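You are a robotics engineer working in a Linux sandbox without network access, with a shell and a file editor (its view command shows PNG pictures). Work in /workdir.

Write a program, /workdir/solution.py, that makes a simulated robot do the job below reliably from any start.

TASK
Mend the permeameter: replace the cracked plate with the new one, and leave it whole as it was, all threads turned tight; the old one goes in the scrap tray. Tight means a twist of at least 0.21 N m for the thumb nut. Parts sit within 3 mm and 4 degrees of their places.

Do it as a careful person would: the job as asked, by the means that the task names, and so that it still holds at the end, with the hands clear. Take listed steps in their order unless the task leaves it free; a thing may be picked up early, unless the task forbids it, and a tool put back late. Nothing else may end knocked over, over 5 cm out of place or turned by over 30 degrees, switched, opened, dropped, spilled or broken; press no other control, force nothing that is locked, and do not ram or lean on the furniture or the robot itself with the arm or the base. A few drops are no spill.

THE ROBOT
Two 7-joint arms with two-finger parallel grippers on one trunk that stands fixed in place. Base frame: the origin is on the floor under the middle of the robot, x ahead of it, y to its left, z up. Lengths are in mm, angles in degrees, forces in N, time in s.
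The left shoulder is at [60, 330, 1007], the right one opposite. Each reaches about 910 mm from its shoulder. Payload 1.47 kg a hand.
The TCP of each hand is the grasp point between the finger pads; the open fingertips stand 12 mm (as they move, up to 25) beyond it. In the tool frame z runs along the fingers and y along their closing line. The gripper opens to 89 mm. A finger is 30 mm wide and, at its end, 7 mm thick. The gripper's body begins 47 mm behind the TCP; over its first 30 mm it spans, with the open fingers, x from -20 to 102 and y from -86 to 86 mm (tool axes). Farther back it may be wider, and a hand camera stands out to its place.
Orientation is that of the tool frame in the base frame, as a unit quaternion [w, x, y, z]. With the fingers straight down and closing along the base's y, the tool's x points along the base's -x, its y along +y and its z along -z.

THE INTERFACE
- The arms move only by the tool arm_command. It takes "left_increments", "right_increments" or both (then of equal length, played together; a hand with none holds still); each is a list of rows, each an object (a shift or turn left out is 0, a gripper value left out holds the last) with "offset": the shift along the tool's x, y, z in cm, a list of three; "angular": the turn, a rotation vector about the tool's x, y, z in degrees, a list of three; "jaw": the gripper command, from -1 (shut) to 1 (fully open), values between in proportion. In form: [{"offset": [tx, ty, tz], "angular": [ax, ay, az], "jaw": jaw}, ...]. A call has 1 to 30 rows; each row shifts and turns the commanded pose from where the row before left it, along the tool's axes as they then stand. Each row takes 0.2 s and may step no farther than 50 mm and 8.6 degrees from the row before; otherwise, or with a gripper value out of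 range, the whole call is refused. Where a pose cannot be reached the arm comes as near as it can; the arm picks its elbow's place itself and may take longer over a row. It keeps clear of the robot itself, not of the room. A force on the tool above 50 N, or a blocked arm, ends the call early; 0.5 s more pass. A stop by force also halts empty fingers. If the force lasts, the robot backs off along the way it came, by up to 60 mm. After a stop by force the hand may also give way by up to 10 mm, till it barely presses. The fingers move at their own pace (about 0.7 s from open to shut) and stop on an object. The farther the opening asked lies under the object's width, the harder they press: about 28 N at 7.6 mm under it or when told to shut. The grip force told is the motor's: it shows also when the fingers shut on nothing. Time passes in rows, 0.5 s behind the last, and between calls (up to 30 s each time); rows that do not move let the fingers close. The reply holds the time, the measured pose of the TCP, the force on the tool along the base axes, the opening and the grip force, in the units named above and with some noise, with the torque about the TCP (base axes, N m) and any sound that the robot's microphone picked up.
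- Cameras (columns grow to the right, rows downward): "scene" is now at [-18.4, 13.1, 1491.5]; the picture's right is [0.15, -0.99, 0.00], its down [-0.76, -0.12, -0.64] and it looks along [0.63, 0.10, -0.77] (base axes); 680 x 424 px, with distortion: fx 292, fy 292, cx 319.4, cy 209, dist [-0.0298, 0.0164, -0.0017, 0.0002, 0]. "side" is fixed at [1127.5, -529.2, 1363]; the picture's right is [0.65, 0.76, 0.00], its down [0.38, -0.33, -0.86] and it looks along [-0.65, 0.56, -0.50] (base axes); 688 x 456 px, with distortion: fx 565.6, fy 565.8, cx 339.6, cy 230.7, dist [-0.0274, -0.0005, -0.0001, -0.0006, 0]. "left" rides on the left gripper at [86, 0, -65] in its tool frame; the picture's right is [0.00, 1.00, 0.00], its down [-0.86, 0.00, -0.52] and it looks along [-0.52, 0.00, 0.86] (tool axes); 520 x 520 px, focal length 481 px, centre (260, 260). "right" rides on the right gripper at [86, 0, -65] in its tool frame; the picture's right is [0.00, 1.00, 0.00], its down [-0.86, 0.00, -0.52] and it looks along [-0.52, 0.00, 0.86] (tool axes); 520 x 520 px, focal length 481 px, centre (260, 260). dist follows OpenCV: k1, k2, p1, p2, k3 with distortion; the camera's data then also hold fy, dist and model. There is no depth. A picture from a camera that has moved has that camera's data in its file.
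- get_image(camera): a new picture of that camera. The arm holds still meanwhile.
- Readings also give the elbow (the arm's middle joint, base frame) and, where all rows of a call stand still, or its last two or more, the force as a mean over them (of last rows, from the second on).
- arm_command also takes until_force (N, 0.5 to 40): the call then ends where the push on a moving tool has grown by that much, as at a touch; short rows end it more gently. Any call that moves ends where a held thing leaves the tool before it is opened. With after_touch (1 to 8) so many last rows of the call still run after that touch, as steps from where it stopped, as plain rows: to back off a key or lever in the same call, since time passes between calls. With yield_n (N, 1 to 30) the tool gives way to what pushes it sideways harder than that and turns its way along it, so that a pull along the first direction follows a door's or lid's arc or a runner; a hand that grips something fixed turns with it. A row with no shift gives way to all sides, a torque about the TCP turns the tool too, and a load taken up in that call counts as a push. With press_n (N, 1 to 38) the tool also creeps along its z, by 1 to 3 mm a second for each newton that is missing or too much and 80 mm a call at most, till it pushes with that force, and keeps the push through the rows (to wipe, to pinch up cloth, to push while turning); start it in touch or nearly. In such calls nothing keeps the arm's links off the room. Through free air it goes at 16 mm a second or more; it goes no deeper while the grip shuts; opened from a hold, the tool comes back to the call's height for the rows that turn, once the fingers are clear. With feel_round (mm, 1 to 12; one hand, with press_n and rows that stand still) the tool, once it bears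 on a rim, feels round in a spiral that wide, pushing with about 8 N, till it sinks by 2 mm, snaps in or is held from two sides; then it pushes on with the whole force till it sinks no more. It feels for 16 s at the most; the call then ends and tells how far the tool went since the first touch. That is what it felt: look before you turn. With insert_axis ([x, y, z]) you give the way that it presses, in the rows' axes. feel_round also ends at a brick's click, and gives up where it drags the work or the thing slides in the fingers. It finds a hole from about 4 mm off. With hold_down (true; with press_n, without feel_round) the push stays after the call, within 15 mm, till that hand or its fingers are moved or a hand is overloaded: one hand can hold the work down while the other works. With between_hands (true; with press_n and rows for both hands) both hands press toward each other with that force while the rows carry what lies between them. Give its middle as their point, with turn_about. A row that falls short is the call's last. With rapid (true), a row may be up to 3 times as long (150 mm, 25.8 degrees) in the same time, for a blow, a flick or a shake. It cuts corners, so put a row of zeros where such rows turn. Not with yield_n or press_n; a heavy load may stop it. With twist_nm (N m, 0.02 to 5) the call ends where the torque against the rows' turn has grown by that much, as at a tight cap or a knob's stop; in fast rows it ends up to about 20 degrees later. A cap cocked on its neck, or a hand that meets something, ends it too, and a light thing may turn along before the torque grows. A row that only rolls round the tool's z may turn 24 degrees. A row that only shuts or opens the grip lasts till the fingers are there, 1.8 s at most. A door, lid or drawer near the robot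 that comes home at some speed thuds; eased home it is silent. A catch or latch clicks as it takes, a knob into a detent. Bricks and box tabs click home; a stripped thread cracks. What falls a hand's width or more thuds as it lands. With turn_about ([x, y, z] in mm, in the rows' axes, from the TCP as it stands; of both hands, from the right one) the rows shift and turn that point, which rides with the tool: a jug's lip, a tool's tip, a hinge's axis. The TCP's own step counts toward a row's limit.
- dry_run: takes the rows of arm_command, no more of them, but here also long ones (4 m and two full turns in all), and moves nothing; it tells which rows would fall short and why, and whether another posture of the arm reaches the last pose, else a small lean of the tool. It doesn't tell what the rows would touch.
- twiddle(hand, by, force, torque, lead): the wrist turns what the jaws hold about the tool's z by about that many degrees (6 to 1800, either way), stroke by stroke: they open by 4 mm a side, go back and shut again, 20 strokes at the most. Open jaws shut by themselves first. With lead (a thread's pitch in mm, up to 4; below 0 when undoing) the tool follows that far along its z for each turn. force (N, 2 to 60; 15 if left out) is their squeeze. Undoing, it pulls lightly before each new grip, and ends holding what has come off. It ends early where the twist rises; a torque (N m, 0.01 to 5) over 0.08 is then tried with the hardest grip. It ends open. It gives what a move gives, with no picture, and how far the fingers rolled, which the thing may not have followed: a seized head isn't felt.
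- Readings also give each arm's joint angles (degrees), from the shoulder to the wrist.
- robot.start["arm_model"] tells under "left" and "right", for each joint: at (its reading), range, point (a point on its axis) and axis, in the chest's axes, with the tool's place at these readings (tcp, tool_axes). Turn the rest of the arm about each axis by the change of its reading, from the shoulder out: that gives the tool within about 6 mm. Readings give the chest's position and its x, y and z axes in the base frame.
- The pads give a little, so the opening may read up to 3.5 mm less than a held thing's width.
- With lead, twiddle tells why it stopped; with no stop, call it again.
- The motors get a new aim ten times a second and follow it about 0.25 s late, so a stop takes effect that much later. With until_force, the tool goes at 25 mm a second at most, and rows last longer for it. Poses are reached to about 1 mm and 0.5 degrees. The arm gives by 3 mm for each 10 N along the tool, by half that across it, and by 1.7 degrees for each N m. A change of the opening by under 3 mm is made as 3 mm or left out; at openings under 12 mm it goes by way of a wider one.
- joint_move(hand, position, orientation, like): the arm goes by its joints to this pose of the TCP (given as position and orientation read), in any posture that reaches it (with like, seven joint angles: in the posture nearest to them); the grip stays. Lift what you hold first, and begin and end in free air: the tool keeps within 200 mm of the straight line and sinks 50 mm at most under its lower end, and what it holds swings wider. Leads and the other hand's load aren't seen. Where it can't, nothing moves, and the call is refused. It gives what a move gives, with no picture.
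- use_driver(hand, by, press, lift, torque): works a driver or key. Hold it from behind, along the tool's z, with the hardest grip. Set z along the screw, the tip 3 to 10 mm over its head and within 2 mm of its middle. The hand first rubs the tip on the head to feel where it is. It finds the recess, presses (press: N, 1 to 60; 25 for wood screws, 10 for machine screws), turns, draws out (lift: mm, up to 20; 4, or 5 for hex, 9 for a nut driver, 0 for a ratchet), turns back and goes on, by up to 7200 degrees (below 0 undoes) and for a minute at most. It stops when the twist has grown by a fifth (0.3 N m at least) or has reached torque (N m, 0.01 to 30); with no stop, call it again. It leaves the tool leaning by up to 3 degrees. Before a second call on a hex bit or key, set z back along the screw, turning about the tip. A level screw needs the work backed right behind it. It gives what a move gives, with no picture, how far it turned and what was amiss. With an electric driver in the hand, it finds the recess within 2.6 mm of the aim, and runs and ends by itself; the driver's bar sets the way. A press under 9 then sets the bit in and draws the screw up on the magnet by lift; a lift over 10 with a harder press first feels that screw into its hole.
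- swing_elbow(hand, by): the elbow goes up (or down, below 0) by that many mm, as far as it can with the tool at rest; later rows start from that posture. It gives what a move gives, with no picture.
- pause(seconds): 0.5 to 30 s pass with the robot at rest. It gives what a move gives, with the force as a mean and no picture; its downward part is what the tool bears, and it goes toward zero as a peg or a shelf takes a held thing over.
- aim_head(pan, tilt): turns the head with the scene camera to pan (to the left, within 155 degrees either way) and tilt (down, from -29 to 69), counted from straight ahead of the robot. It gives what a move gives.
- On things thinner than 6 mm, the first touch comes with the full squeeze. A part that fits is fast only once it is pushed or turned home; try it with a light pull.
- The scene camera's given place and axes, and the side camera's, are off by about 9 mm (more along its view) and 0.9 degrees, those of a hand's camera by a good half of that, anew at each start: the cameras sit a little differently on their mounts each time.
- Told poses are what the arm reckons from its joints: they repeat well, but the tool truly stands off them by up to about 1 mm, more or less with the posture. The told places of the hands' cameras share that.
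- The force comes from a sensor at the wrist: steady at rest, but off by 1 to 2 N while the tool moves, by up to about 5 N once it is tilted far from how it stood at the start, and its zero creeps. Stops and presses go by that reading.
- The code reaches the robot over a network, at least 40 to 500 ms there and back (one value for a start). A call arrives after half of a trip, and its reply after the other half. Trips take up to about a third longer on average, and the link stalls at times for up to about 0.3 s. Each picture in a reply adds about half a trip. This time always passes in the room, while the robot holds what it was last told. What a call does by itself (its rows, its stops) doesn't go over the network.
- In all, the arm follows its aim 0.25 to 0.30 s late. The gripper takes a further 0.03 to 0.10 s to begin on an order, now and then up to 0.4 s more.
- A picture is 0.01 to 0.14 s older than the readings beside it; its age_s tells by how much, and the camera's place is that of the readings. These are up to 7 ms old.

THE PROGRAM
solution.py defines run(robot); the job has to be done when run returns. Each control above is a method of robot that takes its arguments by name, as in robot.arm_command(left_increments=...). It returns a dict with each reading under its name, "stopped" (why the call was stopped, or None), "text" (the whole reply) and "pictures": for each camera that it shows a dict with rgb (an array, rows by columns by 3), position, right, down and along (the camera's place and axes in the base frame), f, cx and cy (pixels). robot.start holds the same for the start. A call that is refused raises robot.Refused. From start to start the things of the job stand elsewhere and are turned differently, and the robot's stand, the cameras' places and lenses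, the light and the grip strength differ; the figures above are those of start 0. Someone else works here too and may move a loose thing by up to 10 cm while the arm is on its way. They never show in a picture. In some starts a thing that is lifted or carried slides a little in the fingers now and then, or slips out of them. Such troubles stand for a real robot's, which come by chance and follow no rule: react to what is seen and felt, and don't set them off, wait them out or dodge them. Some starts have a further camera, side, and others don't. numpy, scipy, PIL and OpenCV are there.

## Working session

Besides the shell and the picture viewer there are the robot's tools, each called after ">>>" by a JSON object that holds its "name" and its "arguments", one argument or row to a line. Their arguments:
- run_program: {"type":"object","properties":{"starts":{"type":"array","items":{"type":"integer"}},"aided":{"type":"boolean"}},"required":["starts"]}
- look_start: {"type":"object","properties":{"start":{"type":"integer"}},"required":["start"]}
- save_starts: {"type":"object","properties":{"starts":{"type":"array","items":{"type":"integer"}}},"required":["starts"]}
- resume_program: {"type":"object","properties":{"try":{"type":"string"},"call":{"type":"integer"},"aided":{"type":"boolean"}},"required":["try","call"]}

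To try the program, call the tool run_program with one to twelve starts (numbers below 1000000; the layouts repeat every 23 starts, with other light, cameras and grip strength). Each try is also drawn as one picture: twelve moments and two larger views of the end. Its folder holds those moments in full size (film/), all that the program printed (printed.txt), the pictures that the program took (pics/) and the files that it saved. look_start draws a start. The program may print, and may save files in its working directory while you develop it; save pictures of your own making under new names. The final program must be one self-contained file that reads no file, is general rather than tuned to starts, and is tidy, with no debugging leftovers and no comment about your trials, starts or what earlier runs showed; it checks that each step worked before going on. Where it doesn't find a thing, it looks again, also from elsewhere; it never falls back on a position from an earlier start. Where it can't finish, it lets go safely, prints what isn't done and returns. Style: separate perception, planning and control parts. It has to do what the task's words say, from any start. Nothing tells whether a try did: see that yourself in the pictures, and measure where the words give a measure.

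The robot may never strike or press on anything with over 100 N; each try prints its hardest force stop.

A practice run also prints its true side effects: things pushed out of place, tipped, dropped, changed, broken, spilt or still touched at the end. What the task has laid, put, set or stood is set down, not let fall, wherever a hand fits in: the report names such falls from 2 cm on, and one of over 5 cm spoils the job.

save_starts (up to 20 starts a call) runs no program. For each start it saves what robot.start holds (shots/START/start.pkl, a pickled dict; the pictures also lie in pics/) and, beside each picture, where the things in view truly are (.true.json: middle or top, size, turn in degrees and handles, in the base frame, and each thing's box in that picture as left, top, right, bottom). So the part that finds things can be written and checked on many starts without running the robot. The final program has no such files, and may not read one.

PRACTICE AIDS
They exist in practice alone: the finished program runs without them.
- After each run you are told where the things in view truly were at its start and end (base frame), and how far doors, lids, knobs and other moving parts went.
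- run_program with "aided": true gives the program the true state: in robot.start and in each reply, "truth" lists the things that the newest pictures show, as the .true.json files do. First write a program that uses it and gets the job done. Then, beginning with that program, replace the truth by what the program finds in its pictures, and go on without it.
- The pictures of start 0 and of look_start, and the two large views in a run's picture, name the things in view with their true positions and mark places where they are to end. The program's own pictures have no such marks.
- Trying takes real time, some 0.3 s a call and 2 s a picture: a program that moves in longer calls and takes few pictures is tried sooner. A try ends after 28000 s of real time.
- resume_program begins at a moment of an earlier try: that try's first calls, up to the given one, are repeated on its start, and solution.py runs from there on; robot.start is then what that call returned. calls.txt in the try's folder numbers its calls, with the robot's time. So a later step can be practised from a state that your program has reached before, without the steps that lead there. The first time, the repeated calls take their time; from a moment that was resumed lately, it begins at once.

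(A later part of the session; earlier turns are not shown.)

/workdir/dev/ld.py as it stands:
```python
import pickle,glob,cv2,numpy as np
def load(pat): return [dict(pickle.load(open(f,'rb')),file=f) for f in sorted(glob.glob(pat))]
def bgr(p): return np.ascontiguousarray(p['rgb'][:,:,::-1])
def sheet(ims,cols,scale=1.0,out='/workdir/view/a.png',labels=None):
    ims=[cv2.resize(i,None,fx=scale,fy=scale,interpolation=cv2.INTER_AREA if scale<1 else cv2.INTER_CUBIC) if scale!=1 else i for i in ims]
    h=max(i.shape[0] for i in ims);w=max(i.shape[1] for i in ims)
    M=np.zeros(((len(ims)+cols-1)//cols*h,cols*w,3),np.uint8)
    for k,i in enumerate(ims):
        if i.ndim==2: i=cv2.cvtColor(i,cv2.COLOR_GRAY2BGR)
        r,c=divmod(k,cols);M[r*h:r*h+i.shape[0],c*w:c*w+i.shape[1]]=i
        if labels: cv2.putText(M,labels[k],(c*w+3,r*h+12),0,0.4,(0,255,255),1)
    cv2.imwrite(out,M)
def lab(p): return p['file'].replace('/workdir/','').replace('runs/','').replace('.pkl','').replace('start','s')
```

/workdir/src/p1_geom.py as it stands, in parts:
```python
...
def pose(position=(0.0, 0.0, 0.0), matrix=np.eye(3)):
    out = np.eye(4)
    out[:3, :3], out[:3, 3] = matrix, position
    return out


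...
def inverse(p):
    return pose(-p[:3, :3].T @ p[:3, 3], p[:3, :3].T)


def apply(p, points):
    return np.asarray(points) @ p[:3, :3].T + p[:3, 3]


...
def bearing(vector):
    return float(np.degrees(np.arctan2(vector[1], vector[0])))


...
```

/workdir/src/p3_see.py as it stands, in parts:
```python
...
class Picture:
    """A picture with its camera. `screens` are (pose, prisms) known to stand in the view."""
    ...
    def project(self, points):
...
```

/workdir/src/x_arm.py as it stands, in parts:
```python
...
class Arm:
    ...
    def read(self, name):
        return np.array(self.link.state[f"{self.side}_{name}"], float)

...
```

```bash
cd /workdir/dev; ls ../runs/010_start2 ../runs/010_start2/film ../runs/010_start2/pics | head -90 | tr '\n' ' '; cat e5.py | head -70
```

```text
../runs/010_start2: a0.pkl a1.pkl a2.pkl a3.pkl a4.pkl a5.pkl a6.pkl a7.pkl a8.pkl a9.pkl b0.pkl b1.pkl b2.pkl b3.pkl b4.pkl b5.pkl b6.pkl b7.pkl b8.pkl b9.pkl c0.pkl c1.pkl c2.pkl calls.txt film film.png pics printed.txt solution.py  ../runs/010_start2/film: 00_343s.png 01_365s.png 02_385s.png 03_385s.png 04_406s.png 05_429s.png 06_453s.png 07_477s.png 08_503s.png 09_503s.png 10_529s.png 11_547s.png  ../runs/010_start2/pics: 215_left.json 215_left.png 217_left.json 217_left.png 219_left.json 219_left.png 228_left.json 228_left.png 231_left.json 231_left.png 233_left.json 233_left.png 241_left.json 241_left.png 244_left.json 244_left.png 247_left.json 247_left.png 258_left.json 258_left.png 267_left.json 267_left.png 270_left.json 270_left.png 278_left.json 278_left.png 280_left.json 280_left.png 283_left.json 283_left.png 288_left.json 288_left.png 291_left.json 291_left.png 294_left.json 294_left.png 297_left.json 297_left.png 306_left.json 306_left.png 309_left.json 309_left.png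 312_left.json 312_left.png ALL=('thumb nut','cell base','cell head','brass soil ring','cracked plate','new plate')
def weigh(L):
    L.take(L.r.pause(seconds=0.5),True)
def run(robot):
    L=Arm(robot,'left')
    L.go([635,39.5,905],down(300),step=5)
    L.pic('a0')
    L.turn_to(269,[560,200,905])
    L.go([560,200,775]);L.go([560,200,755],step=2,until_force=2)
    L.jaw(50);L.go([560,200,930],down(269));weigh(L)
    L.go([635.3,89.3,930],down(269));L.pic('a1')
    L.jaw(75)
    L.go([635.3,89.3,813+tip(58)],step=10,until_force=5)
    L.pic('a2')
    L.jaw(20);L.pic('a3')
    L.go([635.3,89.3,890],step=4,until_force=15);weigh(L);L.pic('a4')
    L.go([635.3,89.3,930]);L.pic('a5')
    L.go([680,260,930]);L.pic('a6')
    L.go([680,260,772]);L.go([680,260,755],step=2,until_force=2);weigh(L)
    L.jaw(80);L.go([680,260,830],down(269));L.pic('a7')
    L.go([680,260,930]);L.pic('a8')
    L.go([635.3,89.3,930],down(269));L.pic('a9')
    L.jaw(70)
    L.go([635.3,89.3,790+tip(54)],step=10,until_force=5);L.pic('b0')
    L.jaw(20);L.pic('b1')
    L.go([635.3,89.3,850],step=4,until_force=15);weigh(L);L.pic('b2')
    L.go([635.3,89.3,900]);L.pic('b3')
    L.go([730,150,900]);L.go([730,150,790]);L.go([730,150,760],step=2,until_force=2);weigh(L)
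    L.jaw(75);L.go([730,150,860],down(269));L.pic('b4')
    L.go([720,150,900]);L.pic('b5')
    L.go([635.3,89.3,900],down(269));L.pic('b6')
    L.jaw(66)
    L.go([635.3,89.3,830],step=10,until_force=5);L.pic('b7')
    L.go([635.3,89.3,763+tip(54)],step=4,until_force=5);L.pic('b8')
    L.jaw(20);L.pic('b9')
    L.go([635.3,89.3,820],step=4,until_force=15);weigh(L);L.pic('c0')
    L.go([635.3,89.3,900]);L.pic('c1')
    print(tr(L.last,*ALL))
```

View /workdir/runs/010_start2/film.png

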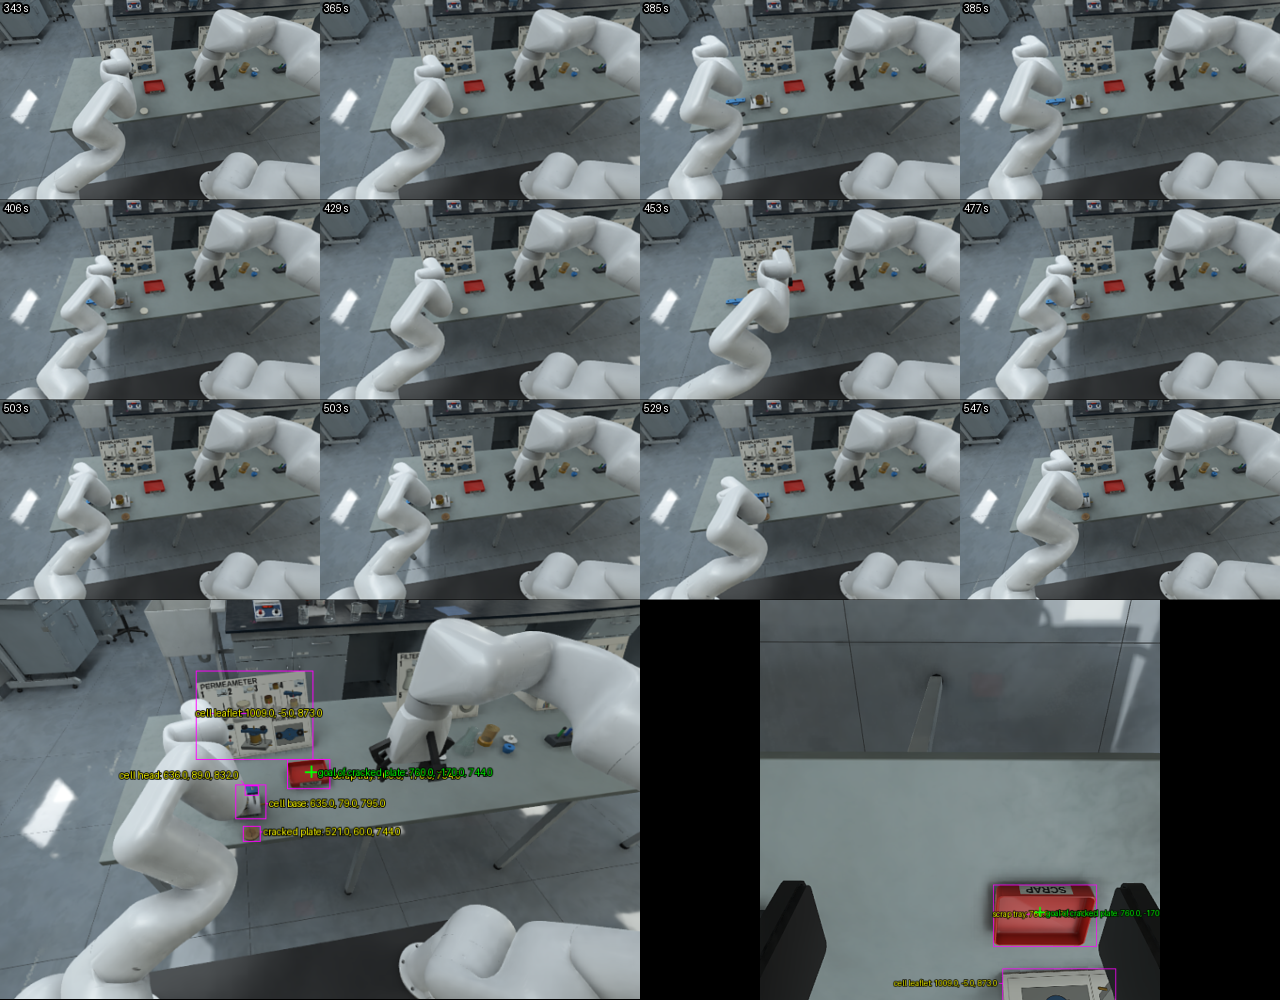

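```bash
cd /workdir/dev; cat > /tmp/v2.py <<'E'
exec(open('/workdir/dev/lib.py').read())
import pickle
ims=[]
for s in range(0,40):
    st=pickle.load(open(f'/workdir/shots/{s}/start.pkl','rb'))
    if 'side' not in st['pictures']: continue
    p=Picture(st['pictures']['side'])
    for side in('left','right'):
        w,x,y,z=st[side+'_orientation'];tool=pose(st[side+'_position'],Rotation.from_quat([x,y,z,w]).as_matrix())
        c=p.project(apply(tool,[[30,0,-50]]))[0];d=np.linalg.norm(tool[:3,3]-p.camera[:3,3])
        if not(70<c[0]<p.rgb.shape[1]-70 and 70<c[1]<p.rgb.shape[0]-70): continue
        v=apply(inverse(tool),p.camera[:3,3]);
        k=4;im=cv2.resize(np.ascontiguousarray(st['pictures']['side']['rgb'][:,:,::-1]),None,fx=k,fy=k,interpolation=cv2.INTER_CUBIC)
        def line(a,b,col):
            q=(p.project(apply(tool,[a,b]))+0.5)*k;cv2.line(im,tuple(np.int32(q[0])),tuple(np.int32(q[1])),col,1)
        for yy in(-44.5,44.5):
            line([-15,yy,12.7],[15,yy,12.7],(0,255,0));line([0,yy,12.7],[0,yy,-47],(0,255,0))
        line([0,-86,-47],[0,86,-47],(0,0,255));line([-20,0,-47],[102,0,-47],(0,0,255));line([86,0,-65],[86,0,-47],(255,0,0))
        r=int(130*p.focal[0]/d*k);x0,y0=np.int32(c*k)
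        crop=im[max(0,y0-r):y0+r,max(0,x0-r):x0+r]
        ims.append((d,cv2.resize(crop,(480,480)),'%d %s %.0f'%(s,side,bearing(v))))
ims.sort(key=lambda e:e[0]);ims=ims[:8]
sheet([np.uint8(255*(i[1]/255)**0.6) for i in ims],4,labels=[i[2] for i in ims])
E
python /tmp/v2.py
```

```text
(no output)
```

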